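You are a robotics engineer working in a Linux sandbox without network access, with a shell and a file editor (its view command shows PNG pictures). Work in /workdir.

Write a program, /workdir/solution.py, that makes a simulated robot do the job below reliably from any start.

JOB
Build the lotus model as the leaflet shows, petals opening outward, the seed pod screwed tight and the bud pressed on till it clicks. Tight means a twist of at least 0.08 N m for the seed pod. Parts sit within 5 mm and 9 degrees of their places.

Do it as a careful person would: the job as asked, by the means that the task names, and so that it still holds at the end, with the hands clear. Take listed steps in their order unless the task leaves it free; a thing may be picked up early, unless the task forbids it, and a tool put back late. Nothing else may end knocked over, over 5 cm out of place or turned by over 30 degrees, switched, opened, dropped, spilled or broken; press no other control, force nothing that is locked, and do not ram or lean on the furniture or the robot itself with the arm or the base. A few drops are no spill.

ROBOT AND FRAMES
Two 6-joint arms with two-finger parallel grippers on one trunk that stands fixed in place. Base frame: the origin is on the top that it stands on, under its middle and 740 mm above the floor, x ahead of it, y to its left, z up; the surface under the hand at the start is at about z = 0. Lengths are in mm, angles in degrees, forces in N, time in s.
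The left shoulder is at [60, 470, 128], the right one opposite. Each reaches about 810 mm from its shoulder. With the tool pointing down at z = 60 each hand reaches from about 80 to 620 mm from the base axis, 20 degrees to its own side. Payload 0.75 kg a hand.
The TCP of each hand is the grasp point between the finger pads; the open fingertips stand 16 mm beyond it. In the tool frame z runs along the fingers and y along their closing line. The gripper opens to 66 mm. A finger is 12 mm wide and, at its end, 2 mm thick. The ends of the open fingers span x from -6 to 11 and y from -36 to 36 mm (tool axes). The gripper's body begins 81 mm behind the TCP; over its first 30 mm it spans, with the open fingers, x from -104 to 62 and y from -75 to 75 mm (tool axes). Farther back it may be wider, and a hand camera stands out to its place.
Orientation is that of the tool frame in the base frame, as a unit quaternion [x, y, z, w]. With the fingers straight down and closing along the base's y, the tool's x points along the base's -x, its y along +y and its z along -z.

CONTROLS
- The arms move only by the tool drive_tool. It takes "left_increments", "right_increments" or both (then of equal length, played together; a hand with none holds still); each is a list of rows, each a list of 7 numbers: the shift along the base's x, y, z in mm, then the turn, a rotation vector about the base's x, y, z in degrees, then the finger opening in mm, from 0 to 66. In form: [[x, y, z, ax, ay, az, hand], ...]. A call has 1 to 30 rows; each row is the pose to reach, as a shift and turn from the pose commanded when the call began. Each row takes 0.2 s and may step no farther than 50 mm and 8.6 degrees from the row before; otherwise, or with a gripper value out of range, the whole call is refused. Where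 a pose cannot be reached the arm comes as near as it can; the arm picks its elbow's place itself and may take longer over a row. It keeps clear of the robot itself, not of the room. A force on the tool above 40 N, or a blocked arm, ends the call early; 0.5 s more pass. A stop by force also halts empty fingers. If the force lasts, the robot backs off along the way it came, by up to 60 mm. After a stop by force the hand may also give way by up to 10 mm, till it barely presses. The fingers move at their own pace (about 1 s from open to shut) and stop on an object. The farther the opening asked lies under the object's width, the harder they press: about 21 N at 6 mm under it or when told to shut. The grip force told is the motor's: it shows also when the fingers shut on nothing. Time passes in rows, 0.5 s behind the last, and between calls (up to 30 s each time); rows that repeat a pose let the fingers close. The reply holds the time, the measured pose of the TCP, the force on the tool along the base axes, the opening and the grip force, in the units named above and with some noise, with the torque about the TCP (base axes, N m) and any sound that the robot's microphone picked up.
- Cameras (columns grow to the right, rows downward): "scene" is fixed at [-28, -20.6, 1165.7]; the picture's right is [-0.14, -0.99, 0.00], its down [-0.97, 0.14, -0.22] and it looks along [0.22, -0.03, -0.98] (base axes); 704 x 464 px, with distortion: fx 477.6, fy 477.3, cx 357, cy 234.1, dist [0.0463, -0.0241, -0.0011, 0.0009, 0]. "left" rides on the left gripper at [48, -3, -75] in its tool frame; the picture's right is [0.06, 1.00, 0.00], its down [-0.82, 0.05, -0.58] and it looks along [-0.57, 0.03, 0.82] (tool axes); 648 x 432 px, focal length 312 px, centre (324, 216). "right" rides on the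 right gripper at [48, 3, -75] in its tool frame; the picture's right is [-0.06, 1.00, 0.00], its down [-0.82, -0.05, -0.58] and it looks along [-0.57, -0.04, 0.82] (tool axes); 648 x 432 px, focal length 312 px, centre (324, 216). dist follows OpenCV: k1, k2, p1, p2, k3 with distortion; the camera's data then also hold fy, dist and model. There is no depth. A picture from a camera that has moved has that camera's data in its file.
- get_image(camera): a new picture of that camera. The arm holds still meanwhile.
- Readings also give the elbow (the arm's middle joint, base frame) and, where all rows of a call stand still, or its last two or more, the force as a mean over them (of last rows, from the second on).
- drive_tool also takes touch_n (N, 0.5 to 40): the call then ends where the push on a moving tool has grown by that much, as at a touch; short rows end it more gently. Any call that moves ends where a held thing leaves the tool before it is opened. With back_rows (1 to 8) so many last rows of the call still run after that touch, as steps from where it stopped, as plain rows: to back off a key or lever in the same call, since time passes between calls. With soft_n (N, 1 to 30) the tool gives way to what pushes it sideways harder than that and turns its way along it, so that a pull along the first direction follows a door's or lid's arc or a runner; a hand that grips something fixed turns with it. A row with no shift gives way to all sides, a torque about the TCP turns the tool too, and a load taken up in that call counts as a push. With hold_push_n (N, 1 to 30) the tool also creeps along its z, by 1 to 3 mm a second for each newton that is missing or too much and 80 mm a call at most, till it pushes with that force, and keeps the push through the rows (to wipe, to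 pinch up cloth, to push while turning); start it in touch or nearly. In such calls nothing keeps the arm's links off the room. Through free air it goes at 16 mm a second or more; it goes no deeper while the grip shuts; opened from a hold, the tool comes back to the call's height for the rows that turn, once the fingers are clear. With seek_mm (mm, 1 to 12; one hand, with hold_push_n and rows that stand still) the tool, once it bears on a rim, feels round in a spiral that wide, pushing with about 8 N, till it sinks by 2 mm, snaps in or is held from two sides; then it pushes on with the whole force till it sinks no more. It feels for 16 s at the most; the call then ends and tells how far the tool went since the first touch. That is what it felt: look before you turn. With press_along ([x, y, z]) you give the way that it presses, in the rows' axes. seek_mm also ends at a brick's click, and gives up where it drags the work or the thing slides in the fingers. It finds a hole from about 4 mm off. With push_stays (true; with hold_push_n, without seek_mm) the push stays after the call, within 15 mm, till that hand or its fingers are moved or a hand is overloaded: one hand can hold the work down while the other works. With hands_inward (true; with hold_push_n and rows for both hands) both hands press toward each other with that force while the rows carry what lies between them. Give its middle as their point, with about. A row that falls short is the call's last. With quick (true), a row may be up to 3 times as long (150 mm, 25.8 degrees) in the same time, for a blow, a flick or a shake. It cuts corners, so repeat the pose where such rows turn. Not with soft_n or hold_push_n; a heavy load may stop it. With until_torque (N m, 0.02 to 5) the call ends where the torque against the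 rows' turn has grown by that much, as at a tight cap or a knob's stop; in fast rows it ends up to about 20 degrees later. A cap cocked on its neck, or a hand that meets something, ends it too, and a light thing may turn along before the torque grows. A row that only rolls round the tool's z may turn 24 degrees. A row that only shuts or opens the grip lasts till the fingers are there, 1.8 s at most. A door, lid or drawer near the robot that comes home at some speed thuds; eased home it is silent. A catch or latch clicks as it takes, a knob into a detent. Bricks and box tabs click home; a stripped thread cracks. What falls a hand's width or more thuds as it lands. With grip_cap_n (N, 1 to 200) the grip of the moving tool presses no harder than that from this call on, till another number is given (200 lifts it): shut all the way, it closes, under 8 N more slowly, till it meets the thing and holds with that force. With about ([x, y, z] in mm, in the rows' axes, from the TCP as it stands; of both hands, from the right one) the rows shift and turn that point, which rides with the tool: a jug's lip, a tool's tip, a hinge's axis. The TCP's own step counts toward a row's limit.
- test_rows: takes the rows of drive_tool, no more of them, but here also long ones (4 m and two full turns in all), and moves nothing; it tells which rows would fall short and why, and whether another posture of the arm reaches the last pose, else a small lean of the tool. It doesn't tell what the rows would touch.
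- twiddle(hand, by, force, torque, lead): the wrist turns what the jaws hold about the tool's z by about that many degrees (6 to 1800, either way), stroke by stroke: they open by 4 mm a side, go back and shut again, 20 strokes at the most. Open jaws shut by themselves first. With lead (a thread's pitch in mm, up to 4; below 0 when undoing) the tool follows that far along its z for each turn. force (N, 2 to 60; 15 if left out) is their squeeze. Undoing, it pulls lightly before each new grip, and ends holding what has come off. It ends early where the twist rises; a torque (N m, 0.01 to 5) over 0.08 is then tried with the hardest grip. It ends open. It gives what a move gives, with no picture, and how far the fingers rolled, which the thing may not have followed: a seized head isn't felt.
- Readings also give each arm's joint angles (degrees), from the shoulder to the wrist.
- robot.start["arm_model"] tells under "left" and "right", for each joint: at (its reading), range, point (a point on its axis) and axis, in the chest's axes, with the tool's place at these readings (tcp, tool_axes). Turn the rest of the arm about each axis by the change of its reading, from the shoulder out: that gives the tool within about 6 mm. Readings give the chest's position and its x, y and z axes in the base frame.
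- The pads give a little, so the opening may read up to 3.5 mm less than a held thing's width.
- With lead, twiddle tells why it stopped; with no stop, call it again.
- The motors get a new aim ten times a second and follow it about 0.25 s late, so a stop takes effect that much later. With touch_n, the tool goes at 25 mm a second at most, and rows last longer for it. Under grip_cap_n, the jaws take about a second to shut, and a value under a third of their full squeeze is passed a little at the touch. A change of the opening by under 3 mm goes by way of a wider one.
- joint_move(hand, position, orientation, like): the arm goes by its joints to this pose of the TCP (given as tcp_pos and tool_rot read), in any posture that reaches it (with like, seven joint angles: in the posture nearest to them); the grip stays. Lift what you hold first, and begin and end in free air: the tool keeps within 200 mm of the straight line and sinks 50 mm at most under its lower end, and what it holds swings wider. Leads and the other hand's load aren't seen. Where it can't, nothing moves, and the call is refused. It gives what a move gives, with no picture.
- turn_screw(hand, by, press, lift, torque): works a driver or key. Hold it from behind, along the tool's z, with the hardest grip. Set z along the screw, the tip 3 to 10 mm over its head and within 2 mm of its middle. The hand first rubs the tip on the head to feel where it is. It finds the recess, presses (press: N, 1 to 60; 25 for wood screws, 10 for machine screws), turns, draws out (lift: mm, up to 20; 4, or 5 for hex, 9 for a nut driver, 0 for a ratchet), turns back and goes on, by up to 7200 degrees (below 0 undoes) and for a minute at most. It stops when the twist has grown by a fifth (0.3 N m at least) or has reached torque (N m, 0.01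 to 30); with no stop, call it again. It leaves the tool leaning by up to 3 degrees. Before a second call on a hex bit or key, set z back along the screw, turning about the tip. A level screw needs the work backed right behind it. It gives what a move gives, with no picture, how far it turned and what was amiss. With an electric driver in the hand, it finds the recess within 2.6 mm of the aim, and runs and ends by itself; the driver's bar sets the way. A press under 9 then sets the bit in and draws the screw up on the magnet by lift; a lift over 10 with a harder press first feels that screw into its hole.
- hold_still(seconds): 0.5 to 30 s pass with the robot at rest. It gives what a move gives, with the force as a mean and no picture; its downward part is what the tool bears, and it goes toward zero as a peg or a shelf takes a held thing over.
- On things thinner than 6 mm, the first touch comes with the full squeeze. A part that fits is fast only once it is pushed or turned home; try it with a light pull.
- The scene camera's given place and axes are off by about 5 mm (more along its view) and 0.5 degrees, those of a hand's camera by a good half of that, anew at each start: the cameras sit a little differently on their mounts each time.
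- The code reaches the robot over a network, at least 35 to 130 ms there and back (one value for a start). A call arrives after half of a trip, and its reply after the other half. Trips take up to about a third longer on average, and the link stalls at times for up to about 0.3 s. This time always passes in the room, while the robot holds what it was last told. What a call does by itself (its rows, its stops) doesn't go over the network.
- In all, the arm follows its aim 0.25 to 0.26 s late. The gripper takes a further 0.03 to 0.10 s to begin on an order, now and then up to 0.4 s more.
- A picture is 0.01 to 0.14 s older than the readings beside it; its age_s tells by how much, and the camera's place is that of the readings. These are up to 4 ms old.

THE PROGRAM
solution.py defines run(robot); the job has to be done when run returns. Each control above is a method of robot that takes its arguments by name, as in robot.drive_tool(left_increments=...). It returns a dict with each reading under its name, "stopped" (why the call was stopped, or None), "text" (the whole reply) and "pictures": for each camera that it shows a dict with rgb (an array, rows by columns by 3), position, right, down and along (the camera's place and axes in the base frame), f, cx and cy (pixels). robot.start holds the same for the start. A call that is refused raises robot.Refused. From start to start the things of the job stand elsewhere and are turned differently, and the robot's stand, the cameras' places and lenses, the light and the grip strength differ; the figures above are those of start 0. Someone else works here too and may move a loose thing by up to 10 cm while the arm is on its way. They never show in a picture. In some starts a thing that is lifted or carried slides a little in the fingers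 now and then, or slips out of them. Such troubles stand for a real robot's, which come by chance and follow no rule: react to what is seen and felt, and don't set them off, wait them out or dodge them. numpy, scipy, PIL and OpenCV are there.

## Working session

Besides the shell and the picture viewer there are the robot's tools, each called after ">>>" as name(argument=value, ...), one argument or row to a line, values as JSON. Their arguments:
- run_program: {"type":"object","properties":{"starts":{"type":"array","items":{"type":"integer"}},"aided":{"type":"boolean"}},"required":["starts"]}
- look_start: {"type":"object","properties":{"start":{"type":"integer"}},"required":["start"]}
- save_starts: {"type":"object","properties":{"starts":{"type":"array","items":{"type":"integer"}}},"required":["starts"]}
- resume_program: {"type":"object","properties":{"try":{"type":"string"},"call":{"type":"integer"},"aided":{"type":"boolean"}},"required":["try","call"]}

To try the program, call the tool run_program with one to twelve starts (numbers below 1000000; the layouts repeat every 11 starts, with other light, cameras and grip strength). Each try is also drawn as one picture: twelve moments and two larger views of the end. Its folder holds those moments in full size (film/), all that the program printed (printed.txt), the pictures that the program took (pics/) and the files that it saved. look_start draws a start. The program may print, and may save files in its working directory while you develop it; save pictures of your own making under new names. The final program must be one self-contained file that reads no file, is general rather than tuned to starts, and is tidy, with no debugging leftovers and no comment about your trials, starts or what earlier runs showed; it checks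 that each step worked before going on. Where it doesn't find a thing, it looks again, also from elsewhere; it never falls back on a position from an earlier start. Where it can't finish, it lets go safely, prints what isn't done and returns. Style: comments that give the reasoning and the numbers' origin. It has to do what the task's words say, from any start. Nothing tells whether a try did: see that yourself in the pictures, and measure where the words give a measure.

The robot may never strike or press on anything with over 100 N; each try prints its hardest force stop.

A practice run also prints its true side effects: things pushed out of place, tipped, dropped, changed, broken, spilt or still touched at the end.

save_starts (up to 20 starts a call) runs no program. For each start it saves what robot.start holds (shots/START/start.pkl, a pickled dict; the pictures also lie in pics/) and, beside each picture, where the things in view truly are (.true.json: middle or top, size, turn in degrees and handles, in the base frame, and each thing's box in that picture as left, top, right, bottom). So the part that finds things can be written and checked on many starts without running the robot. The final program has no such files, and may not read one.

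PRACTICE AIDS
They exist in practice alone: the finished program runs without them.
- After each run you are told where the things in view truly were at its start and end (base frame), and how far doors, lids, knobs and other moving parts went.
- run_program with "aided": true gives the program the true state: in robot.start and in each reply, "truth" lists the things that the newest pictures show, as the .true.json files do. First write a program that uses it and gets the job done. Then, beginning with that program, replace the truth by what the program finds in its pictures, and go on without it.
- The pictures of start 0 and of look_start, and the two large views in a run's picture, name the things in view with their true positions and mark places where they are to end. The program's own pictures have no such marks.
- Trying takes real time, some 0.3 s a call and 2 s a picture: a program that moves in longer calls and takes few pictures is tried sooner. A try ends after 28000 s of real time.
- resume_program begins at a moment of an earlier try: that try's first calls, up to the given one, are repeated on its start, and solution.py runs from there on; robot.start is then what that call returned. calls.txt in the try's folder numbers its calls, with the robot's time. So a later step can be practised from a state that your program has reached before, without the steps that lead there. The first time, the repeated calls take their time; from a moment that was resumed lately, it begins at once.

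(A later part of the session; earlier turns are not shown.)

```bash
cd /workdir; cat src/50_seeing.py src/55_finding.py
```

```text
# ---------------------------------------------------------------- colours and edges

def table_colour(views):
    """The table's colour to this camera.  It is the commonest greyish one, and serves as its white."""
    pixels = np.concatenate([view.rgb[5:130:5, ::5].reshape(-1, 3) for view in views]).astype(float)
    red, green, blue = np.log(pixels + 5).T
    greyish = (abs(red - green + 0.06) < 0.17) & (abs(blue - green) < 0.2) & (abs(pixels.max(1) - 142) < 98)
    return np.median(pixels[greyish], axis=0)


def view_white(view):
    """The table's colour in this picture: the exposure changes from one picture to the next."""
    if view.white is None:
        red, green, blue = np.log(view.rgb[::6, ::6].reshape(-1, 3) / view.arm.white + 0.05).T
        table = (abs(red - green) < 0.05) & (abs(blue - green) < 0.05) & (green > -0.7)
        level = np.percentile(green[table], 60) if table.sum() > 200 else 0.05
        view.white = (view.arm.white * (math.exp(level) - 0.05)).astype(np.float32)
    return view.white


def colours(view, rgb, names):
    """How much these pixels look like each named colour, from 0 to 1.

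    The measures are logarithms of ratios to the table's colour, which shade changes little.  Each ramp
    runs between what the table or the wood shows and what the parts show.
    """
    red, green, blue = np.moveaxis(np.log(rgb / view_white(view) + np.float32(0.05)), -1, 0)
    warm, cold = red - green, blue - green
    rules = {
        "petal": lambda: ramp(warm + cold + 0.3 * np.minimum(red, blue), 0.08, 0.17) * ramp(cold, -0.2, -0.1),
        "cream": lambda: ramp(blue, -0.1, 0.15) * ramp(warm, -0.03, 0.04),
        "green": lambda: ramp(warm + cold, -0.25, -0.5) * ramp(warm, 0.02, -0.1) * ramp(cold, -0.05, -0.2),
        "yellow": lambda: ramp(warm + cold, -0.2, -0.4) * ramp(warm, -0.1, -0.02) * ramp(cold, -0.35, -0.6),
        "blue": lambda: ramp(cold - warm, 0.08, 0.25),
        "wood": lambda: ramp(warm - cold, 0.15, 0.3) * ramp(abs(warm + cold + 0.1), 0.45, 0.25),
        "dark": lambda: ramp(green, -0.6, -0.8) * ramp(abs(warm - cold), 0.25, 0.15) * ramp(warm + cold, -0.4, -0.2)}
    return [rules[name]() for name in names]


PAINT = {"base": ["blue"], "leaf": ["green"], "stem": ["green"], "stalk": ["green"], "ring": ["yellow"],
         "pod": ["yellow"], "bud": ["petal", "green", "yellow"], "large": ["petal"], "small": ["petal"],
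         "left tray": ["wood"], "right tray": ["wood"], "leaflet": ["cream", "petal"]}


class Thing:
    """A part or a fixture.  Its pose is given in the frame of its holder: an arm, another part or none."""

    def __init__(self, kind, where, holder=None):
        self.kind, self.shape, self.pose, self.holder = kind, SHAPES[kind], where, holder
        self.support, self.seen = 0.0, 0       # how well the latest pictures bore it out, and how much they showed
        self.grasp = None                      # how a hand holds it
        self.spoilt = []                       # grasps that failed on it where it lies

    @property
    def middle(self):
        return apply(self.place(), self.shape.centre)

    def place(self, view=None):
        """Its pose in the base frame, now or when the picture was taken."""
        return self.pose if self.holder is None else self.holder.place(view) @ self.pose

    def carriers(self):
        """Itself and whatever it moves with."""
        if isinstance(self.holder, Thing):
            return [self] + self.holder.carriers()
        return [self, self.holder] if self.holder else [self]

    def pass_to(self, holder):
        where = self.place()
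        self.pose, self.holder = where if holder is None else inverse(holder.place()) @ where, holder


def blockers(view, things):
    """Shapes, with their poses, that may hide something in this picture."""
    hands = [(fingers(round(opening)), view.tools[arm]) for arm, (_, opening) in view.hands.items()]
    return hands + [(thing.shape, thing.place(view)) for thing in things]


def unhidden(eye, points, shapes):
    shown = np.ones(len(points), bool)
    rays = unit(points - eye)
    for shape, where in shapes:
        middle = apply(where, shape.centre) - eye
        near = shown & (middle @ middle - np.maximum(rays @ middle, 0) ** 2 < shape.radius ** 2)
        if near.any():
            back = inverse(where)
            shown[near] = ~shape.hides(apply(back, eye), apply(back, points[near]))
    return shown


class Edges:
    """The likeliest edges in a picture near a thing's outline, three for each point of it."""

    def __init__(self, view, kind, where, shapes, reach):
        shape = SHAPES[kind]
        scale = view.f / norm(apply(where, shape.centre) - view.eye)
        points, across, sort = shape.outline(apply(inverse(where), view.eye), max(3.0 / scale, shape.radius / 28))
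        points, across = apply(where, points), across @ where[:3, :3].T
        kept = view.frames(points)
        nearer = points + 2 * unit(view.eye - points)
        margin = across * 2 / scale                # an edge right beside a blocker can't be told from the blocker's
        kept[kept] = unhidden(view.eye, np.vstack([(nearer + margin)[kept], (nearer - margin)[kept]]), shapes).reshape(2, -1).all(0)
        self.points, self.across, self.sort = points[kept], across[kept], sort[kept]
        self.count = int(kept.sum())
        if not self.count:
            return
        pixels = view.project(self.points)
        along = unit(view.project(self.points + 0.1 * np.cross(self.across, unit(self.points - view.eye))) - pixels)
        normal = along[:, ::-1] * [1, -1]
        self.scale = ((view.project(self.points + 0.1 * self.across) - pixels) * normal).sum(1) / 0.1
        normal *= np.sign(self.scale)[:, None]
        self.scale = np.abs(self.scale)
        self.reach = max(2.0, reach * float(np.median(self.scale)))
        step = max(0.5, self.reach / 12)
        steps = np.arange(-round(self.reach / step) - 6, round(self.reach / step) + 7) * step
        line = pixels[:, None] + steps[:, None] * normal[:, None]
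        rgb = sum(view.sample(line + k * along[:, None]).astype(np.float32) for k in (-1, 0, 1)) / 3
        own = np.minimum(np.sum(colours(view, rgb, PAINT[kind]), axis=0), 1)
        if kind in BLADES:                  # a petal fades to cream toward its tab
            pale = apply(inverse(where), self.points)[:, 2] < 26
            own[pale] = np.maximum(own[pale], colours(view, rgb[pale], ["cream"])[0])
        rgb /= view_white(view)
        shades = np.dstack([rgb.mean(2), rgb[..., 0] - rgb[..., 1], rgb[..., 2] - rgb[..., 1]])
        slope = (2 * (shades[:, 6:-4] - shades[:, 4:-6]) + 1.5 * (shades[:, 7:-3] - shades[:, 3:-7])) / (10 * step)
        steep = np.linalg.norm(slope, axis=2)
        before, here, after = steep[:, :-2], steep[:, 1:-1], steep[:, 2:]
        inside, outside = (own[:, :-12] + own[:, 2:-10]) / 2, (own[:, 10:-2] + own[:, 12:]) / 2
        # Off a contour the part's colour ends; into a hole it gets darker.
        fitting = np.choose(self.sort[:, None], [(0.1 + 0.9 * inside) * (1 - (0.8 if reach > 2 else 0.5) * outside), 0.1 + 0.4 * inside,
                                                 np.where(slope[:, 1:-1, 0] < 0, 1.0, 0.25)])
        weight = ((here > before) & (here >= after)) * fitting * here ** 2 / (here ** 2 + (0.02 / step) ** 2)
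        offset = steps[6:-6] + step * 0.5 * (before - after) / np.minimum(before - 2 * here + after, -1e-6)
        best = np.argsort(-weight, axis=1)[:, :3]
        self.weights, self.offsets = np.take_along_axis(weight, best, 1), np.take_along_axis(offset, best, 1)

    def nearest(self, moved, spread):
        """For an outline that has moved so far (px): where each point's edge lies, and how sure that is."""
        chance = self.weights * np.exp(-0.5 * ((self.offsets - moved[:, None]) / spread) ** 2)
        total = chance.sum(1)
        return (chance * self.offsets).sum(1) / (total + 1e-9), total / (total + 0.1)

    def borne_out(self, moved):
        """For each point of the contour and the holes, how well an edge meets it, from 0 to 1."""
        spread = np.maximum(0.45 + 0.1 * self.scale[:, None], 0.22 * self.reach)
        met = np.minimum(self.weights / 0.35, 1) * np.exp(-0.5 * ((self.offsets - moved[:, None]) / spread) ** 2)
        return met.max(1)[self.sort != 1]


COARSE, FINE = (9, 6, 4, 2.5, 1.5, 1), (2.5, 1.5, 1, 0.6)      # mm searched to each side, round by round


def fit(spreads, views, others, rounds=FINE, riders=(), loose=()):
    """Moves things till their outlines, and those of the `riders` on them, lie on the edges in the pictures.

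    `spreads` gives, per thing, how far its pose may be off: x, y, z in mm, and turns in degrees about its
    middle or about the fingertips that hold it.  Each camera may be a little off too, those in `loose` by more.  Sets each thing's `support`, the share
    of its contour that the pictures bear out, and `seen`, the count of contour points in view.
    """
    things = list(spreads)
    drawn, size = things + [rider for rider in riders if rider not in things], 6 * len(things)
    firsts = [thing.pose for thing in things]
    pivots = [FINGERTIPS if isinstance(thing.holder, Arm) else apply(thing.pose, thing.shape.centre) for thing in things]
    prior = 1 / np.concatenate([spreads[thing] for thing in things]
                               + [[2.0 if view in loose else 0.25] * 3 for view in views]) ** 2
    so_far = np.zeros(len(prior))
    for reach in rounds:
        found, shifts = [], so_far[size:].reshape(-1, 3)
        for k, view in enumerate(views):
            for thing in drawn:
                stands = view.arm not in thing.carriers()           # else it keeps its place before this camera
                shapes = blockers(view, [other for other in dict.fromkeys([*others, *drawn]) if other is not thing])
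                edges = Edges(view, thing.kind, shifted(thing.place(view), stands * shifts[k]), shapes, reach)
                if not edges.count:
                    continue
                effect = np.zeros((edges.count, len(prior)))
                effect[:, size + 3 * k:size + 3 * k + 3] = stands * edges.across
                for i, mover in enumerate(things):
                    if mover in thing.carriers():
                        frame = mover.holder.place(view) if mover.holder else np.eye(4)
                        axes, lever = frame[:3, :3], edges.points - apply(frame, pivots[i] + so_far[6 * i:6 * i + 3])
                        effect[:, 6 * i:6 * i + 6] = np.c_[edges.across @ axes, np.cross(lever, edges.across) @ axes * RAD]
                found.append((thing, edges, effect * edges.scale[:, None]))
        step = np.zeros(len(prior))
        for narrowing in (0.6, 0.45, 0.35, 0.28):
            normal, target = np.diag(prior), -prior * so_far
            for _, edges, effect in found:
                spread = edges.reach * narrowing
                offset, sure = edges.nearest(effect @ step, spread)
                weighted = effect.T * sure / (0.5 + spread ** 2) / max(1, reach)       # far edges err together
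                normal, target = normal + weighted @ effect, target + weighted @ offset
            step = np.linalg.solve(normal, target)
        so_far = so_far + step
        for i, thing in enumerate(things):
            thing.pose = turned_about(firsts[i], pivots[i], so_far[6 * i:6 * i + 6])
    for thing in drawn:
        borne = np.concatenate([edges.borne_out(effect @ step) for owner, edges, effect in found if owner is thing] + [[]])
        thing.seen, thing.support = len(borne), float(borne.sum() / max(len(borne), 40))
    DEBUG_FIT(things, views, normal, shifts)


def best_views(views, thing, others, count):
    """The pictures that show the most of a thing."""
    def worth(view):
        points = apply(thing.place(view), thing.shape.probes)
        points = points[view.frames(points)]
        if len(points) < 3:
            return 0
        points += (view.eye - points) * 0.01
        return unhidden(view.eye, points, blockers(view, [other for other in others if other is not thing])).sum() ** 2 / norm(points.mean(0) - view.eye) ** 1.5
    worths = np.array([worth(view) for view in views])
    return [views[k] for k in np.argsort(-worths)[:count] if worths[k] > 0.12 * worths.max()]


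# ---------------------------------------------------------------- finding things

CELL = 4.0
VOTERS = ("petal", "green", "yellow", "blue", "wood")
# Tilts about its own y in which a part comes to rest: standing, lying or upside down.
RESTS = {"base": (0,), "leaf": (0, 48, 159), "stem": (0, 72, 146), "stalk": (0, 90), "ring": (0, 30, 60, 180),
         "pod": (0, 73, 180), "bud": (0, 65, 90), "large": (42, 22, 60, 0), "small": (67, 48, 86, 0),
         "left tray": (0,), "right tray": (0,)}
YAWS = {"base": range(0, 360, 10), "left tray": (0,), "right tray": (0,)}


class Votes:
    """For each cell of a box, the share of the pictures that show each colour in its direction."""

    def __init__(self, views, low, high, known):
        self.low = np.array(low, float)
        size = np.ceil((high - self.low) / CELL).astype(int) + 1
        sums = np.zeros((size[2], size[1], size[0], len(VOTERS) + 1), np.float32)
        for view in views:
            *shares, dark = colours(view, cv2.pyrDown(view.rgb), VOTERS + ("dark",))
            clear = (1 - dark) * self.uncovered(view, known)
            layers = np.dstack([share * clear for share in shares] + [clear]).astype(np.float32)
            lens = np.array([[view.f / 2, 0, view.centre[0] / 2], [0, view.f / 2, view.centre[1] / 2], [0, 0, 1]])
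            lens = lens @ view.camera[:3, :3].T
            for k in range(size[2]):
                flat_map = lens @ np.c_[X * CELL, Y * CELL, self.low + Z * k * CELL - view.eye]
                ahead = np.add.outer(flat_map[2, 1] * np.arange(size[1]), flat_map[2, 0] * np.arange(size[0])) + flat_map[2, 2]
                near = ((ahead > 40) * (250 / np.maximum(ahead, 200)) ** 2).astype(np.float32)      # near pictures count more
                sums[k] += near[..., None] * cv2.warpPerspective(layers, flat_map, (size[0], size[1]),
                                                                 flags=cv2.INTER_LINEAR | cv2.WARP_INVERSE_MAP)
        self.shares = (sums[..., :-1] / (sums[..., -1:] + 0.3)).transpose(3, 2, 1, 0)

    @staticmethod
    def uncovered(view, known):
        """Where the picture, at half its size, shows neither the fingers nor a part already found."""
        mask = np.ones(((view.rgb.shape[0] + 1) // 2, (view.rgb.shape[1] + 1) // 2), np.uint8)
        for shape, where in blockers(view, [thing for thing in known if "tray" not in thing.kind]):
            corners = apply(where, shape.corners)
            corners = corners[((corners - view.eye) @ view.camera[:3, 2]).min(1) > 5]
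            for quad in np.clip(view.project(corners) / 2, -9999, 9999).round().astype(np.int32):
                cv2.fillConvexPoly(mask, quad, 0)
        return cv2.erode(mask, np.ones((3, 3), np.uint8))

    def of(self, kind):
        return np.minimum(sum(self.shares[VOTERS.index(name)] for name in PAINT[kind]), 1)

    def cells(self, points):
        return tuple(np.clip(np.rint((points[..., k] - self.low[k]) / CELL).astype(int), 0, self.shares.shape[k + 1] - 1)
                     for k in range(3))

    def erase(self, thing):
        """Takes back the votes that a part accounts for: its own cells and the blur above and below them."""
        mask = np.zeros(self.shares.shape[1:], bool)
        mask[self.cells(apply(thing.pose, thing.shape.skin(3)[0]))] = True
        mask = ndimage.maximum_filter(mask, (3, 3, 11))
        for name in PAINT[thing.kind]:
            self.shares[VOTERS.index(name)][mask] = 0


@functools.lru_cache(None)
def stencils(kind, tilt):
    """For a part resting at this tilt, at each yaw: its pose, points on it and points round it, about its middle."""
    shape, rot = SHAPES[kind], spin(Y * tilt)
    points, normals = shape.skin(max(3.0, shape.radius / 12))
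    on = (points - shape.centre) @ rot.T
    lift = -on[:, 2].min() * Z
    ways = np.array([flat(angle) for angle in range(0, 360, 12)])
    around = on[(on @ ways.T).argmax(0)] + 9 * ways
    on = on[(normals @ rot[2] > -0.2) & (~shape.hides(rot[2] * 900, points + 2 * rot[2]) | (kind == "stalk"))]
    on = on[np.linspace(0, len(on) - 1, 60).astype(int)]
    yaws = YAWS.get(kind, (0,) if tilt in (0, 180) and kind not in BLADES else range(0, 360, 15))
    turns = [spin(Z * yaw) for yaw in yaws]
    return (np.array([pose(lift - turn @ rot @ shape.centre, turn @ rot) for turn in turns]),
            np.array([on @ turn.T + lift for turn in turns]), np.array([around @ turn.T + lift for turn in turns]))


def guesses(votes, kind, spot):
    """For each way to rest, the poses near a spot in which the part best fills its colour's votes, with scores."""
    share, wide, chosen = votes.of(kind), min(SHAPES[kind].radius / 2.5, 28), []
    for tilt in RESTS[kind]:
        frames, on, around = stencils(kind, tilt)
        places = np.tile(np.r_[spot[:2], 4], (len(frames), 1))
        for step in (wide, wide, wide / 2.2, wide / 5):
            tried = places[:, None] + [(x * step, y * step, z) for x in (-1, 0, 1) for y in (-1, 0, 1) for z in (-4, 4)]
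            tried[..., 2] = np.clip(tried[..., 2], 0, 26)
            values = (share[votes.cells(tried[:, :, None] + on[:, None])].mean(2)
                      - 0.7 * share[votes.cells(tried[:, :, None] + around[:, None])].mean(2))
            places, scores = tried[np.arange(len(frames)), values.argmax(1)], values.max(1)
        opposite = np.where(frames[:, :2, 1] @ frames[scores.argmax(), :2, 1] < -0.5, scores, -1)
        for k in {scores.argmax(), opposite.argmax() if opposite.max() > 0 else scores.argmax()}:
            chosen.append((scores[k] + 0.04 * (tilt == RESTS[kind][0]), kind, shifted(frames[k], places[k])))
    return sorted(chosen, key=lambda guess: -guess[0])[:6]


def credit(thing):
    """How far to believe a fitted pose: its support, less for sinking into the table."""
    return thing.support - 0.03 * max(0, -3 - apply(thing.pose, thing.shape.corners)[..., 2].min())


def contest(options, views, known):
    """Fits rival poses round by round, each time dropping the worse ones; returns the winner."""
    widest = (20, 14) if "tray" in options[0].kind else ()
    for rounds, count, kept in ((widest + COARSE[:2], 3, 7), (COARSE[2:4], 4, 3), (FINE, 7, 1)):
        shown = best_views(views, options[0], known, count)
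        for thing in options:
            level = thing.kind == "base" or "tray" in thing.kind
            fit({thing: [15, 15, 3, 1, 1, 15] if level else [10, 10, 6, 12, 12, 20]}, shown, known, rounds)
        options = sorted(options, key=lambda thing: -credit(thing))[:kept]
        DEBUG('    options', *['%s %.2f' % (thing.kind, credit(thing)) for thing in options])
        options = [thing for thing in options if credit(thing) >= credit(options[0]) - 0.2]
    return options[0]


def identify(votes, kinds, spot, views, known):
    """The part that the pictures best bear out at a spot, or None."""
    options = sorted((guess for kind in kinds for guess in guesses(votes, kind, spot)), key=lambda guess: -guess[0])
    if options[0][0] < 0.25:
        return None
    best = contest([Thing(kind, where) for score, kind, where in options if score > 0.6 * options[0][0]], views, known)
    best = settle_doubts(best, views, known)
    return best if credit(best) > 0.42 else None


def settle_doubts(thing, views, known):
    """Tries the poses that only details tell from this one: the base's ends, the stem's slots, a petal's faces."""
    changes = {"base": [turned(Z, 180)], "stem": [turned(Z, 20), turned(Z, 40)],
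               "stalk": [pose(Z * -8), pose(Z * 8)]}.get(thing.kind, [])
    if "tray" in thing.kind and thing.support < 0.55:
        changes = [pose(flat(angle) * 24) for angle in range(0, 360, 60)]
    if thing.kind in BLADES:
        spine = BLADES[thing.kind].spine
        along, middle = unit(spine[-1] - spine[10]), spine[50] * 0.4 + (spine[0] + spine[-1]) * 0.3
        changes = [pose(middle) @ turned(along, 180) @ pose(-middle)]
        if thing.support < 0.75:
            changes += [pose(along * 10), pose(along * -10), pose(middle) @ turned(np.cross(along, Y), 180) @ pose(-middle)]
    return contest([thing] + [Thing(thing.kind, thing.pose @ change) for change in changes], views, known) if changes else thing


def search(wanted, views, known, low, high):
    """Looks within a box for the wanted kinds (a list, with repeats); returns the things found."""
    votes, wanted, found = Votes(views, low, high, known), list(wanted), []
    for colour in ("wood", "blue", "green", "yellow", "petal"):
        kinds = lambda: {kind for kind in wanted if PAINT[kind][0] == colour}
        if not kinds():
            continue
        blur = min(SHAPES[kind].radius if kind != "stalk" else 10 for kind in kinds()) / 3.5 / CELL
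        tall = 8 if colour != "green" else None
        strength = ndimage.gaussian_filter(votes.shares[VOTERS.index(colour)][..., :tall], (blur, blur, 1.5))
        heat = strength.max(2)
        peaks = np.argwhere((heat == ndimage.maximum_filter(heat, 2 * round(2 * blur) + 3)) & (heat > 0.25))
        for cell in sorted(peaks, key=lambda cell: -heat[tuple(cell)])[:len(wanted) + 8]:
            spot = votes.low + np.r_[cell, strength[tuple(cell)].argmax()] * CELL
            if kinds() and votes.shares[VOTERS.index(colour)][votes.cells(spot)] > 0.1:
                DEBUG('  spot', colour, spot, heat[tuple(cell)])
                thing = identify(votes, kinds(), spot, views, known + found)
                if thing and not any(other.kind == thing.kind and norm(other.middle - thing.middle) < 15 for other in known + found):
                    found.append(thing)
                    wanted.remove(thing.kind)
                    votes.erase(thing)
    return found


def find_leaflet(points, views):
    """Most of the raised features lie on the leaflet's print, which leans back by 30 degrees."""
    points = points[points[:, 2] > 35]
    best = np.zeros(0, bool)
    for yaw in np.arange(-30, 30, 0.5):
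        depth = points @ flat(yaw) - points[:, 2] * math.tan(30 * RAD)
        on = abs(depth - np.median(depth)) < 3
        if on.sum() > best.sum():
            best, turn, foot = on, yaw, np.median(depth)
    if best.sum() < 40:
        raise Failed("the leaflet was not found")
    side = np.percentile(points[best] @ flat(turn + 90), [1, 99]).mean()
    leaflet = Thing("leaflet", turned(Z, turn) @ pose((foot, side, 0)))
    fit({leaflet: [1, 15, 1, 0.2, 0.2, 0.5]}, best_views(views, leaflet, [], 8), [], (16, 12) + COARSE[:4])
    return leaflet
```

```bash
cd /workdir; cat src/60_room.py src/70_grasps.py src/75_plan.py
```

```text
# ---------------------------------------------------------------- keeping clear

def beads(start, end, radius, count):
    return [(*point, radius) for point in np.linspace(start, end, count)]


@functools.lru_cache(None)
def hand_balls(opening):
    """Balls (x, y, z, radius) in the tool frame that fill the fingers and the hand's body."""
    balls = []
    for z in (15, 12, 8, 3, -3, -11, -21, -34, -50, -66):
        low, high, pad, thick = finger_cut(z)
        radius = max(1.2, 0.55 * thick)
        for side in (-1, 1):
            y = side * (opening / 2 + pad + thick / 2)
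            balls += beads((low + 0.8 * radius, y, z), (high - 0.8 * radius, y, z), radius, 4 if z > 10 else 3)
    for x in (-17, 13):                                              # the rail that the fingers run on
        balls += beads((x, -60, -98), (x, 60, -98), 22, 5)
    for z in (-102, -132):                                           # the motor, on the side away from the camera
        balls += beads((-86, 0, z), (-40, 0, z), 26, 3)
    balls += [(50, 0, -80, 16), (42, 0, -104, 20)]                   # the camera
    balls += beads((0, 0, -135), (0, 0, -200), 38, 3)
    return np.array(balls, float)


def arm_balls(arm, joints):
    """Balls along the upper arm and forearm, for joint angles of shape (n, 6)."""
    _, axes, points = chain(arm.shoulder, joints + arm.offsets)
    shoulder, elbow, wrist = points[:, 1], points[:, 2], points[:, 4]
    ahead = np.cross(axes[:, 1], unit(elbow - shoulder))
    bend = elbow - CRANK * unit(ahead + unit(elbow - shoulder) * CRANK / UPPER)
    upper = np.linspace(shoulder, bend, 7, axis=1)[:, 2:]
    lower = np.linspace(elbow, wrist, 8, axis=1)
    return np.concatenate([upper, lower], 1), np.r_[[42] * 4, 48, 52, 45, 42, 42, 40, 40, 40, 42]


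@functools.lru_cache(None)
def part_balls(kind):
    points = SHAPES[kind].skin(6.0)[0]
    return np.c_[points[::max(1, len(points) // 90)], np.full(len(points), 1.5)[::max(1, len(points) // 90)]]


def posed(tools, balls):
    """The balls' centres for each of the poses."""
    return np.einsum("nij,mj->nmi", tools[:, :3, :3], balls[:, :3]) + tools[:, None, :3, 3]


def gaps_to(shape, where, centres, radii, care):
    """How far each ball stays from a shape, up to `care`."""
    local = apply(inverse(where), centres)
    gaps = np.linalg.norm(np.maximum(abs(local - shape.centre) - shape.half, 0), axis=-1) - radii
    near = gaps < care
    gaps[near] = shape.tree.query(local[near], distance_upper_bound=care + 55)[0] - np.broadcast_to(radii, near.shape)[near]
    return np.minimum(gaps, care)


class Room:
    """Everything that the arms must keep clear of, and ways round it."""
    CARE = 22.0                     # clearances beyond this are all the same
    GRAZE = 2.5                     # the fingertips may graze what a petal lies on: its rim is only 3 to 11 mm up

    def __init__(self, link):
        self.link, self.arms = link, link.arms
        self.things = [Thing("pole", pose())] + [Thing("foot", pose(arm.shoulder * [1, 1, 0] - 4 * X)) for arm in self.arms]
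        self.table, self.right_wall, self.back_wall = 0.0, -640.0, 700.0
        self.chance = np.random.default_rng(0)

    def the(self, kind):
        return next((thing for thing in self.things if thing.kind == kind), None)

    def gaps(self, centres, radii, skip=()):
        """The least clearance of each set of balls from the table, the walls and the things that no hand holds."""
        gaps = np.min([centres[..., 2] - self.table + self.GRAZE, centres[..., 1] - self.right_wall, self.back_wall - centres[..., 0]], axis=0)
        least = np.minimum((gaps - radii).min(1), self.CARE)
        low, high = (centres - radii[:, None]).min(1), (centres + radii[:, None]).max(1)
        for thing in self.things:
            if thing not in skip and isinstance(thing.carriers()[-1], Thing):
                where = shifted(thing.place(), -Z * self.GRAZE * ("tray" in thing.kind))
                middle, half = apply(where, thing.shape.centre), abs(where[:3, :3]) @ thing.shape.half + self.CARE
                near = np.all((low < middle + half) & (high > middle - half), axis=1) & (least > -2)
                if near.any():
                    least[near] = np.minimum(least[near], gaps_to(thing.shape, where, centres[near], radii, self.CARE).min(1))
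        return least

    def body(self, arm, joints, opening, load=None):
        """Centres and radii of the balls of the hand, its load (kind and pose in the tool frame) and the arm."""
        balls = hand_balls(round(opening))
        if load:
            held = part_balls(load[0])
            balls = np.vstack([np.c_[apply(load[1], held[:, :3]), held[:, 3]], balls])
        links, radii = arm_balls(arm, joints)
        return np.concatenate([posed(arm.tool_at(joints), balls), links], 1), np.r_[balls[:, 3], radii]

    def held_by(self, arm):
        return next((thing for thing in self.things if thing.holder is arm), None)

    def load(self, arm):
        thing = self.held_by(arm)
        return (thing.kind, thing.pose) if thing else None

    def clearance(self, arm, joints, opening, load=None, skip=(), other=None):
        """The clearance at each of these joint angles; from the `other` arm too, as it now stands."""
        centres, radii = self.body(arm, np.reshape(joints, (-1, 6)), opening, load)
        least = self.gaps(centres, radii, skip)
        # The hand can fold back against its own upper arm, whose five balls come thirteenth from last.
        apart = np.linalg.norm(centres[:, -40:-13, None] - centres[:, None, -13:-8], axis=3) - radii[-40:-13, None] - radii[-13:-8]
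        least = np.minimum(least, apart.min((1, 2)))
        if other:
            theirs, sizes = self.body(other, other.joints[None], other.opening, self.load(other))
            if np.linalg.norm(centres[:, ::4, None] - theirs[0, ::4], axis=3).min() < 220:
                least = np.minimum(least, [(cdist(own, theirs[0]) - radii[:, None] - sizes).min() for own in centres])
        return least

    def partner(self, arm):
        return self.arms[1 - self.arms.index(arm)]

    def route(self, arm, goal, start=None):
        """Joint angles by way of which the arm gets to the goal with room to spare (a lazy roadmap)."""
        start = arm.joints if start is None else start
        state = (max(arm.opening, arm.gap), self.load(arm), (), self.partner(arm))
        nodes = [start, goal]
        ends = self.clearance(arm, nodes, *state)
        for joints, way in itertools.product(nodes[:2], (Z * 45, Z * 110, Z * 190, Z * 70 - flat(start[0]) * 70, Z * 70 - flat(goal[0]) * 70)):
            nodes.append(arm.joints_for(shifted(arm.tool_at(joints), way)))
        nodes += [np.r_[a[0], lean, bend, b[3], 80, b[5]] for a in nodes[:2] for b in nodes[:2] for lean, bend in ((-15, 90), (-35, 120))]
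        for spare in (16, 16, 10, 6):
            nodes[2:] = [node for node in nodes[2:] if within_range(node)]
            points = np.array(nodes)
            points = points[np.r_[True, True, self.clearance(arm, points[2:], *state) > spare]]
            costs = np.linalg.norm((points[:, None] - points) * [1, 1, 1, 0.5, 0.6, 0.4], axis=2) + 8
            checked = set()
            for _ in range(60):
                lengths, before = dijkstra(costs, indices=1, return_predecessors=True)
                if not np.isfinite(lengths[0]):
                    break
                order = [0]
                while order[-1] != 1:
                    order.append(before[order[-1]])
                for i, j in zip(order, order[1:]):
                    if (i, j) not in checked:
                        along = np.linspace(points[i], points[j], 3 + int(costs[i, j] / 2))
                        tcps = arm.tool_at(np.vstack([along, start, goal]))[:, :3, 3]
                        # At its ends the way may be as tight as they are, and widens from there.
                        allowed = np.minimum(spare, (ends - 0.7 + 0.12 * cdist(tcps[:-2], tcps[-2:])).min(1))
                        if np.any(self.clearance(arm, along, *state) < allowed):
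                            costs[i, j] = costs[j, i] = 0
                            break
                        checked.add((i, j))
                else:
                    return list(points[order[1:]])
            share = self.chance.random((25, 1))
            nodes += list(start * share + goal * (1 - share) + [0, -15, 0, 0, 0, 0] + self.chance.normal(size=(25, 6)) * [15, 18, 22, 30, 25, 40])
        raise Failed("no free way for the %s arm" % arm.name)

    def travel(self, arm, goal, rest=0):
        """Goes to these joint angles, slowing at each corner."""
        corners, rows = [arm.joints] + self.route(arm, goal), []
        for start, end in zip(corners, corners[1:]):
            if abs(end - start).max() > 0.05:
                rows += arm.paced([end], start=start)
        aims = arm.aims_along(rows or [goal])
        self.link.drive({arm: aims + aims[-1:] * rest})

    def park(self, arm):
        home = arm.joints_for(mirrored(arm, *HOME))
        if abs(arm.joints - home)[:3].max() > 8:
            self.travel(arm, home)

    def postures(self, arm, tools, opening, load=None, skip=(), margin=1.5):
        """For each tool pose a cost for strain and tight room; it is infinite where the pose can't be."""
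        joints = arm.joints_for(np.asarray(tools))
        costs = strain(joints)
        able = np.isfinite(costs)
        if able.any():
            room = self.clearance(arm, joints[able], opening, load, skip)
            costs[able] += np.where(room > margin, 4 * ramp(room, margin + 6, margin) ** 2, np.inf)
        return costs

    def way_out(self, arm, joints, opening, length, skip=(), margin=1.0):
        """A clear straight move of the open hand away from these joint angles, back along the fingers or upward."""
        tool = arm.tool_at(joints)
        inward = unit((arm.shoulder - tool[:3, 3]) * [1, 1, 0])
        for way in (-tool[:3, 2], unit(Z - tool[:3, 2]), Z, unit(Z - tool[:3, 2] + 0.5 * inward), unit(inward * 0.5 - tool[:3, 2])):
            path = arm.line(joints, shifted(tool, way * length))
            if path and self.clearance(arm, path, opening, skip=skip).min() > margin:
                return path
        return None

    def viewpoints(self, arm, spot, distance, count):
        """Joint angles from which the hand's camera sees a spot from different sides, in the order of its roll."""
        sight = np.array([48, 0, -75]) + spin(Y * -18) @ Z * distance      # from the camera, past the fingertips
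        tools = np.array([hand_pose(spot, yaw, pitch) @ pose(-sight) for yaw in range(0, 360, 20) for pitch in (-5, 10, 25)])
        costs, chosen = self.postures(arm, tools, 66, margin=15), []
        ways = tools[:, :3, :3] @ unit(sight - [48, 0, -75])
        while len(chosen) < count and np.isfinite(costs).any():
            apart = cdist(ways, ways[chosen]).min(1) if chosen else np.linalg.norm(ways[:, :2], axis=1)
            chosen.append(np.argmin(costs - 8 * apart))
            costs[chosen[-1]] = np.inf
        found = sorted(arm.joints_for(tools[chosen]), key=lambda joints: joints[5])
        return found[::-1] if arm.joints[5] > 0 else found


# ---------------------------------------------------------------- ways to hold a part

class Grasp:
    """The tool's pose in a part's frame, with the part's width there and the opening to come in with.

    `cost` rates the hold itself; `fitting` rates it for putting the part into the model, None if unfit.
    Grasps of one name differ only by the part's symmetry.
    """

    def __init__(self, name, point, along, closing, down, bite, width, spare, cost, fitting=None, middle=3.1):
        rot = np.c_[np.cross(closing, along), closing, along]
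        down = down @ rot
        # The fingertips end at z = 16 and span x = -2 to 8.2; their leading corner passes the point by `bite`.
        lead = np.clip(down[0] / 0.2, -1, 1)
        inward = np.array([-0.6 * lead, 0, -0.8])
        self.tool = pose(point, rot) @ pose(inward * bite / (inward @ down) - [middle + 5.1 * lead, 0, 16])
        self.name, self.point, self.cost, self.fitting = name, point, cost, fitting
        self.width, self.opening = width, min(66, round(width + 2 * spare))


# Where a turned part can be held: the height on it, its width there, the bite, and the least and the
# greatest lean of the tool from straight down the part's axis.  The first place serves for fitting it.
NECKS = {"leaf": [(54.5, 17.3, 5, 0, 45), (22, 7.8, 6, 90, 150)],
         "stem": [(102.5, 15.8, 6, 0, 45), (45, 12.4, 7, 75, 135)],
         "ring": [(19, 35.6, 12, 0, 30), (6, 24.4, 6, 60, 180)],
         "pod": [(26, 31.7, 8, 0, 135), (4, 19.3, 5, 90, 180)],
         "stalk": [(124, 9.8, 8, 0, 105), (70, 9.8, 6, 60, 120)],
         "bud": [(28.5, 33.2, 8, 0, 135), (4.5, 16.9, 5, 90, 180)]}
# Leans in which a part can be fitted, from, best, to.  A lean above zero lowers the camera, so that it sees
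# under the part; the pod is turned about the tool's axis and so has to be held right on it.
FITTING_LEANS = {"leaf": (-30, 0, 45), "stem": (-30, 10, 45), "ring": (-15, 5, 30), "pod": (0, 0, 0),
                 "stalk": (0, 35, 90), "bud": (0, 35, 75)}


def round_grasps(kind):
    low, best, high = FITTING_LEANS[kind]
    for k, (height, width, bite, least, most) in enumerate(NECKS[kind]):
        for lean, yaw in itertools.product(range(-165, 181, 15), range(0, 360, 15)):
            if least <= abs(lean) <= most:
                along = flat(yaw) * math.sin(lean * RAD) - Z * math.cos(lean * RAD)
                down = unit(along - Z) if abs(lean) <= 45 else along
                fitting = ((lean - best) / 30) ** 2 if k == 0 and low <= lean <= high else None
                yield Grasp("round %d %d %d" % (k, lean, yaw % 60 * (kind == "stem")), Z * height, along, flat(yaw + 90), down, bite,
                            width, 6.5, k + 0.3 * abs(math.sin(2 * lean * RAD)), fitting, 0 if (kind, lean) == ("pod", 0) else 3.1)


def blade_grasps(kind):
    """A lying petal is taken across its width or by its tab.  It is fitted held flat near its tip: only so do the
    fingers keep off its neighbours, and only so does the camera see the slot."""
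    blade, leans = BLADES[kind], (-45, -30, -15, 0, 15, 30, 45)
    for share, side in itertools.product((0.45, 0.55, 0.65), (1, -1)):
        rim, normal = blade.cut(share, [1])
        middle, tipward = rim[0] * [1, 0, 1] - normal * blade.THICK / 2, np.cross(Y, normal)
        for lean, face, bite in itertools.product(leans, (1, -1), (3.2, 4.8, 8.5)):
            along = -face * normal * math.cos(lean * RAD) - tipward * math.sin(lean * RAD)
            yield Grasp("across %.2f %d %d %d %.0f" % (share, side, lean, face, bite), middle, along, side * Y, -face * normal, bite,
                        2 * rim[0, 1], 6, (lean / 40) ** 2 + 10 / bite - 1 + 5 * abs(share - 0.55))
    for lean, side, face, bite in itertools.product(range(-60, 61, 15), (1, -1), (1, -1), (2.5, 5)):
        along = face * X * math.cos(lean * RAD) + Z * math.sin(lean * RAD)
        yield Grasp("tab %d %d %d %.0f" % (side, lean, face, bite), Z * 10, along, side * Y, along, bite, blade.TAB_WIDE, 5.5,
                    1.5 + (lean / 60) ** 2 + 5 / bite - 1)
    for lean, yaw in itertools.product((-40, 0, 40), range(0, 360, 90)):
        along = Z * math.cos(lean * RAD) + flat(yaw + 90) * math.sin(lean * RAD)
        yield Grasp("end %d %d" % (yaw, lean), Z * 6, along, flat(yaw), along, 4.5, blade.TAB_WIDE if yaw % 180 else blade.TAB_THICK, 6.5,
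                    (lean / 50) ** 2 + 0.3 * bool(yaw % 180))
    face, normal = blade.cut(0.7, [0])
    for lean, side in itertools.product(range(-60, 61, 15), (1, -1)):
        along = Y * math.sin(lean * RAD) - np.cross(Y, normal) * math.cos(lean * RAD)
        yield Grasp("flat %d %d" % (side, lean), face[0] - normal * blade.THICK / 2, along, side * normal, along, 6, 3, 6.5,
                    0.5, (lean / 35) ** 2)


@functools.lru_cache(None)
def grasps(kind):
    """All the ways to hold a part in which the open hand stays off it."""
    found, clear = list(round_grasps(kind) if kind in NECKS else blade_grasps(kind)), {}
    for grasp in found:
        if grasp.name not in clear:
            balls = hand_balls(grasp.opening)
            clear[grasp.name] = gaps_to(SHAPES[kind], np.eye(4), apply(grasp.tool, balls[:, :3]), balls[:, 3], 5).min() > 0.8
    return [grasp for grasp in found if clear[grasp.name]]


def hands_clear(between, opening, other_opening):
    """Whether two open hands, the second at this pose in the first one's frame, stay 4 mm apart."""
    if between[2, 2] > 0.3:                    # under about 70 degrees apart their bodies meet
        return False
    ours, theirs = hand_balls(opening), hand_balls(other_opening)
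    return (cdist(ours[:, :3], apply(between, theirs[:, :3])) - ours[:, 3:] - theirs[:, 3]).min() > 4


# ---------------------------------------------------------------- planning

class Joint:
    """How a part goes into the model: what carries it, its seats there, and the way that its foot takes.

    `mouth` is the foot's height above the seat where it enters; the way's points are in the seat's frame too.
    """

    def __init__(self, carrier, seats, mouth, way=((0, 0, 24),)):
        self.carrier, self.seats, self.mouth = carrier, seats, mouth
        self.way = [np.add(point, Z * mouth) for point in way]


HOLE_DEPTH, SLOT_DEPTH = 20, 12        # as far as the parts go in
JOINTS = {"leaf": Joint("base", [pose((*HOLES["leaf"], BASE_TOP - HOLE_DEPTH))], HOLE_DEPTH),
          "stem": Joint("base", [pose((*HOLES["stem"], BASE_TOP - HOLE_DEPTH)) @ turned(Z, 60 * k) for k in range(6)], HOLE_DEPTH),
          "ring": Joint("stem", [pose(Z * HUB_TOP)], POST_TOP - HUB_TOP, [(0, 0, 28)]),
          "pod": Joint("stem", [pose(Z * POST_TOP)], STUD_TOP - POST_TOP),
          "large": Joint("stem", [slot @ pose(Z * -SLOT_DEPTH) for slot in SLOTS["large"]], SLOT_DEPTH, [(6, 0, 22)]),
          # The stamens overhang the inner slots, so a small petal comes in aslant.
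          "small": Joint("stem", [slot @ pose(Z * -SLOT_DEPTH) for slot in SLOTS["small"]], SLOT_DEPTH, [(10, 0, 26), (5, 0, 10)]),
          "stalk": Joint("base", [pose((*HOLES["stalk"], BASE_TOP - HOLE_DEPTH))], HOLE_DEPTH),
          "bud": Joint("stalk", [pose(Z * STALK_SHOULDER)], STALK_TOP - STALK_SHOULDER)}
STAND_OFF, LIFT = 48, 30               # how far back a hand waits and looks; how far a part is lifted straight up
HANDOVER = 5                           # the cost of passing a part from hand to hand
MEETING_TURNS = np.array([spin(Z * yaw) @ spin(X * tilt) @ spin(Y * roll)
                          for yaw in (0, -30, 30) for tilt in (0, -25, 25) for roll in range(0, 360, 30)])
MEETING_PLACES = np.array(list(itertools.product((220, 310, 400), (-200, -100, 0, 100, 200), (150, 240))), float)


class Planner:
    """Finds the chain of grasps that takes one kind of part from where it is into the model."""

    def __init__(self, room, kind):
        self.room, self.kind, self.joint = room, kind, JOINTS[kind]
        self.carrier = room.the(self.joint.carrier)
        taken = [thing.pose[:2, 3] for thing in room.things if thing.kind == kind and thing.holder is self.carrier]
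        seats = [seat for seat in self.joint.seats if all(norm(seat[:2, 3] - at) > 7 for at in taken)]
        spins = range(0, 360, 15) if kind in NECKS and kind != "stem" else (0,)
        self.seats = np.array([seat @ turned(Z, yaw) for seat in seats for yaw in spins])
        self.rated = {}

    def fittings(self, arm, held, grasp):
        """The cost of each free seat for this arm, with the part at the pose `held` in its hand."""
        if grasp.fitting is None:
            return np.full(len(self.seats), np.inf)
        places, back = self.carrier.place() @ self.seats, inverse(held)
        costs = grasp.fitting + self.room.postures(arm, places @ back, grasp.opening - 3, margin=1.0)
        for k in np.flatnonzero(np.isfinite(costs)):
            costs[k] += self.room.postures(arm, [places[k] @ pose(self.joint.way[0]) @ back], grasp.width, (self.kind, held))[0] / 2
        return costs

    def best_seat(self, arm, held, grasp):
        """The easiest seat from which the hand also gets out again, with its cost."""
        costs = self.fittings(arm, held, grasp)
        for k in np.argsort(costs)[:np.isfinite(costs).sum()]:
            joints = arm.joints_for(self.carrier.place() @ self.seats[k] @ inverse(held))
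            if self.room.way_out(arm, joints, grasp.opening - 3, STAND_OFF, margin=0.5):
                return costs[k], self.seats[k]
        return np.inf, None

    def finish_cost(self, arm, grasp):
        if (arm, grasp.name) not in self.rated:
            self.rated[arm, grasp.name] = self.best_seat(arm, inverse(grasp.tool), grasp)[0]
        return self.rated[arm, grasp.name]

    def meeting(self, giver, held, hold, grasp):
        """Where the giver can offer the part for this grasp of the other hand: (cost, the giver's joint angles)."""
        taker, between = self.room.partner(giver), held @ grasp.tool
        # The line from wrist to wrist is laid about along the line from shoulder to shoulder.
        across = unit(Z - between[:3, 2])
        aside = unit(np.cross(across, between[:3, 2] + 0.01 * X + 0.02 * Y))
        tools = np.tile(np.eye(4), (len(MEETING_PLACES), len(MEETING_TURNS), 1, 1))
        tools[..., :3, :3] = MEETING_TURNS @ np.array([giver.side * aside, -giver.side * across, -np.cross(aside, across)])
        tools[..., :3, 3] = MEETING_PLACES[:, None]
        tools = tools.reshape(-1, 4, 4)
        ours, theirs = giver.joints_for(tools), taker.joints_for(tools @ between)
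        waiting = taker.joints_for(tools @ between @ pose(Z * -STAND_OFF))
        costs = (strain(ours) + strain(theirs) + strain(waiting) / 2 + strain(giver.joints_for(tools @ pose(Z * -STAND_OFF))) / 2
                 + np.nan_to_num(abs(ours - giver.joints).max(1) + abs(theirs[:, 5])) / 200 + tools[:, 2, 3] / 300
                 + ramp(np.linalg.norm(tools[:, :2, 3] - self.room.the("base").middle[:2], axis=1), 190, 110))    # not over the model
        best = np.argsort(costs)[:min(60, np.isfinite(costs).sum())]
        for arm, joints, opening, load in ((giver, ours, hold.opening, (self.kind, held)), (taker, theirs, grasp.opening, None),
                                           (taker, waiting, grasp.opening, None)):
            if len(best):
                best = best[self.room.clearance(arm, joints[best], opening, load) > 18]
        return (costs[best[0]] / 2, ours[best[0]]) if len(best) else (np.inf, None)

    def relay(self, giver, held, hold, further=True):
        """The best next handover: (cost to the end, the other hand's grasp, the giver's joint angles).

        If the other hand can't fit the part, it holds it for the giver to take it anew.
        """
        taker, best = self.room.partner(giver), (np.inf, None, None)
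        fitting = [(HANDOVER + grasp.cost + self.finish_cost(taker, grasp), grasp, False) for grasp in grasps(self.kind)]
        passing = [(2 * HANDOVER + grasp.cost, grasp, True) for grasp in grasps(self.kind) if further]
        tries = 0
        for cost, grasp, again in sorted(fitting + passing, key=lambda option: option[0]):
            if cost + 2 >= best[0] or tries > (6 if best[1] else 30):
                break
            if hands_clear(held @ grasp.tool, hold.opening, grasp.opening):
                if again:
                    if grasp.name not in self.rated.setdefault(taker, {}):
                        self.rated[taker][grasp.name] = self.relay(taker, inverse(grasp.tool), grasp, further=False)[0]
                    cost += self.rated[taker][grasp.name] - HANDOVER
                if cost < best[0]:
                    tries += 1
                    extra, joints = self.meeting(giver, held, hold, grasp)
                    best = min(best, (cost + extra, grasp, joints), key=lambda option: option[0])
        return best

    def picks(self, arm, thing, skip, margin):
        """The grasps by which this arm can take the part up, with their costs."""
        found, usable = [], [grasp for grasp in grasps(self.kind) if grasp.name not in thing.spoilt]
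        for opening, group in itertools.groupby(sorted(usable, key=lambda grasp: grasp.opening), lambda grasp: grasp.opening):
            group = list(group)
            tools = thing.place() @ np.array([grasp.tool for grasp in group])
            costs = self.room.postures(arm, tools, opening, skip=skip, margin=margin)
            tools[:, 2, 3] += LIFT
            costs += strain(arm.joints_for(tools)) / 2
            found += [(cost + grasp.cost, grasp) for cost, grasp in zip(costs, group) if np.isfinite(cost)]
        return found

    def first_step(self, things):
        """Which of these parts to take up, and how: (arm, part, grasp, what the fingers may brush)."""
        light = [thing for thing in self.room.things if thing.kind in BLADES and thing.holder is None]
        for brushed, margin in (([], 0.8), (light, -1.0)):
            options = []
            for arm in self.room.arms:
                partner = self.room.partner(arm)
                passed = min(min(self.finish_cost(each, grasp) for grasp in grasps(self.kind)) + count * HANDOVER
                             for each, count in ((partner, 1), (arm, 2)))
                options += [(cost + min(self.finish_cost(arm, grasp), passed), cost, arm, thing, grasp)
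                            for thing in things for cost, grasp in self.picks(arm, thing, [thing] + brushed, margin)]
            best, tries = (np.inf, None), 0
            for hope, cost, arm, thing, grasp in sorted(options, key=lambda option: option[0]):
                if hope + 2.5 >= best[0] or tries > (3 if best[1] else 25):
                    break
                if self.room.way_out(arm, arm.joints_for(thing.place() @ grasp.tool), grasp.opening, STAND_OFF, brushed, margin):
                    onward = self.finish_cost(arm, grasp)
                    if onward > HANDOVER + 3:
                        onward, tries = min(onward, self.relay(arm, inverse(grasp.tool), grasp)[0]), tries + 1
                    best = min(best, (cost + onward, (arm, thing, grasp, brushed)), key=lambda option: option[0])
            if best[1]:
                DEBUG('plan', best[1][0].name, best[1][1].middle.round(), best[1][2].name, cost=best[0], brushed=len(brushed))
                return best[1]
        raise Failed("no way was found to take up the %s" % NAMES[self.kind])
```

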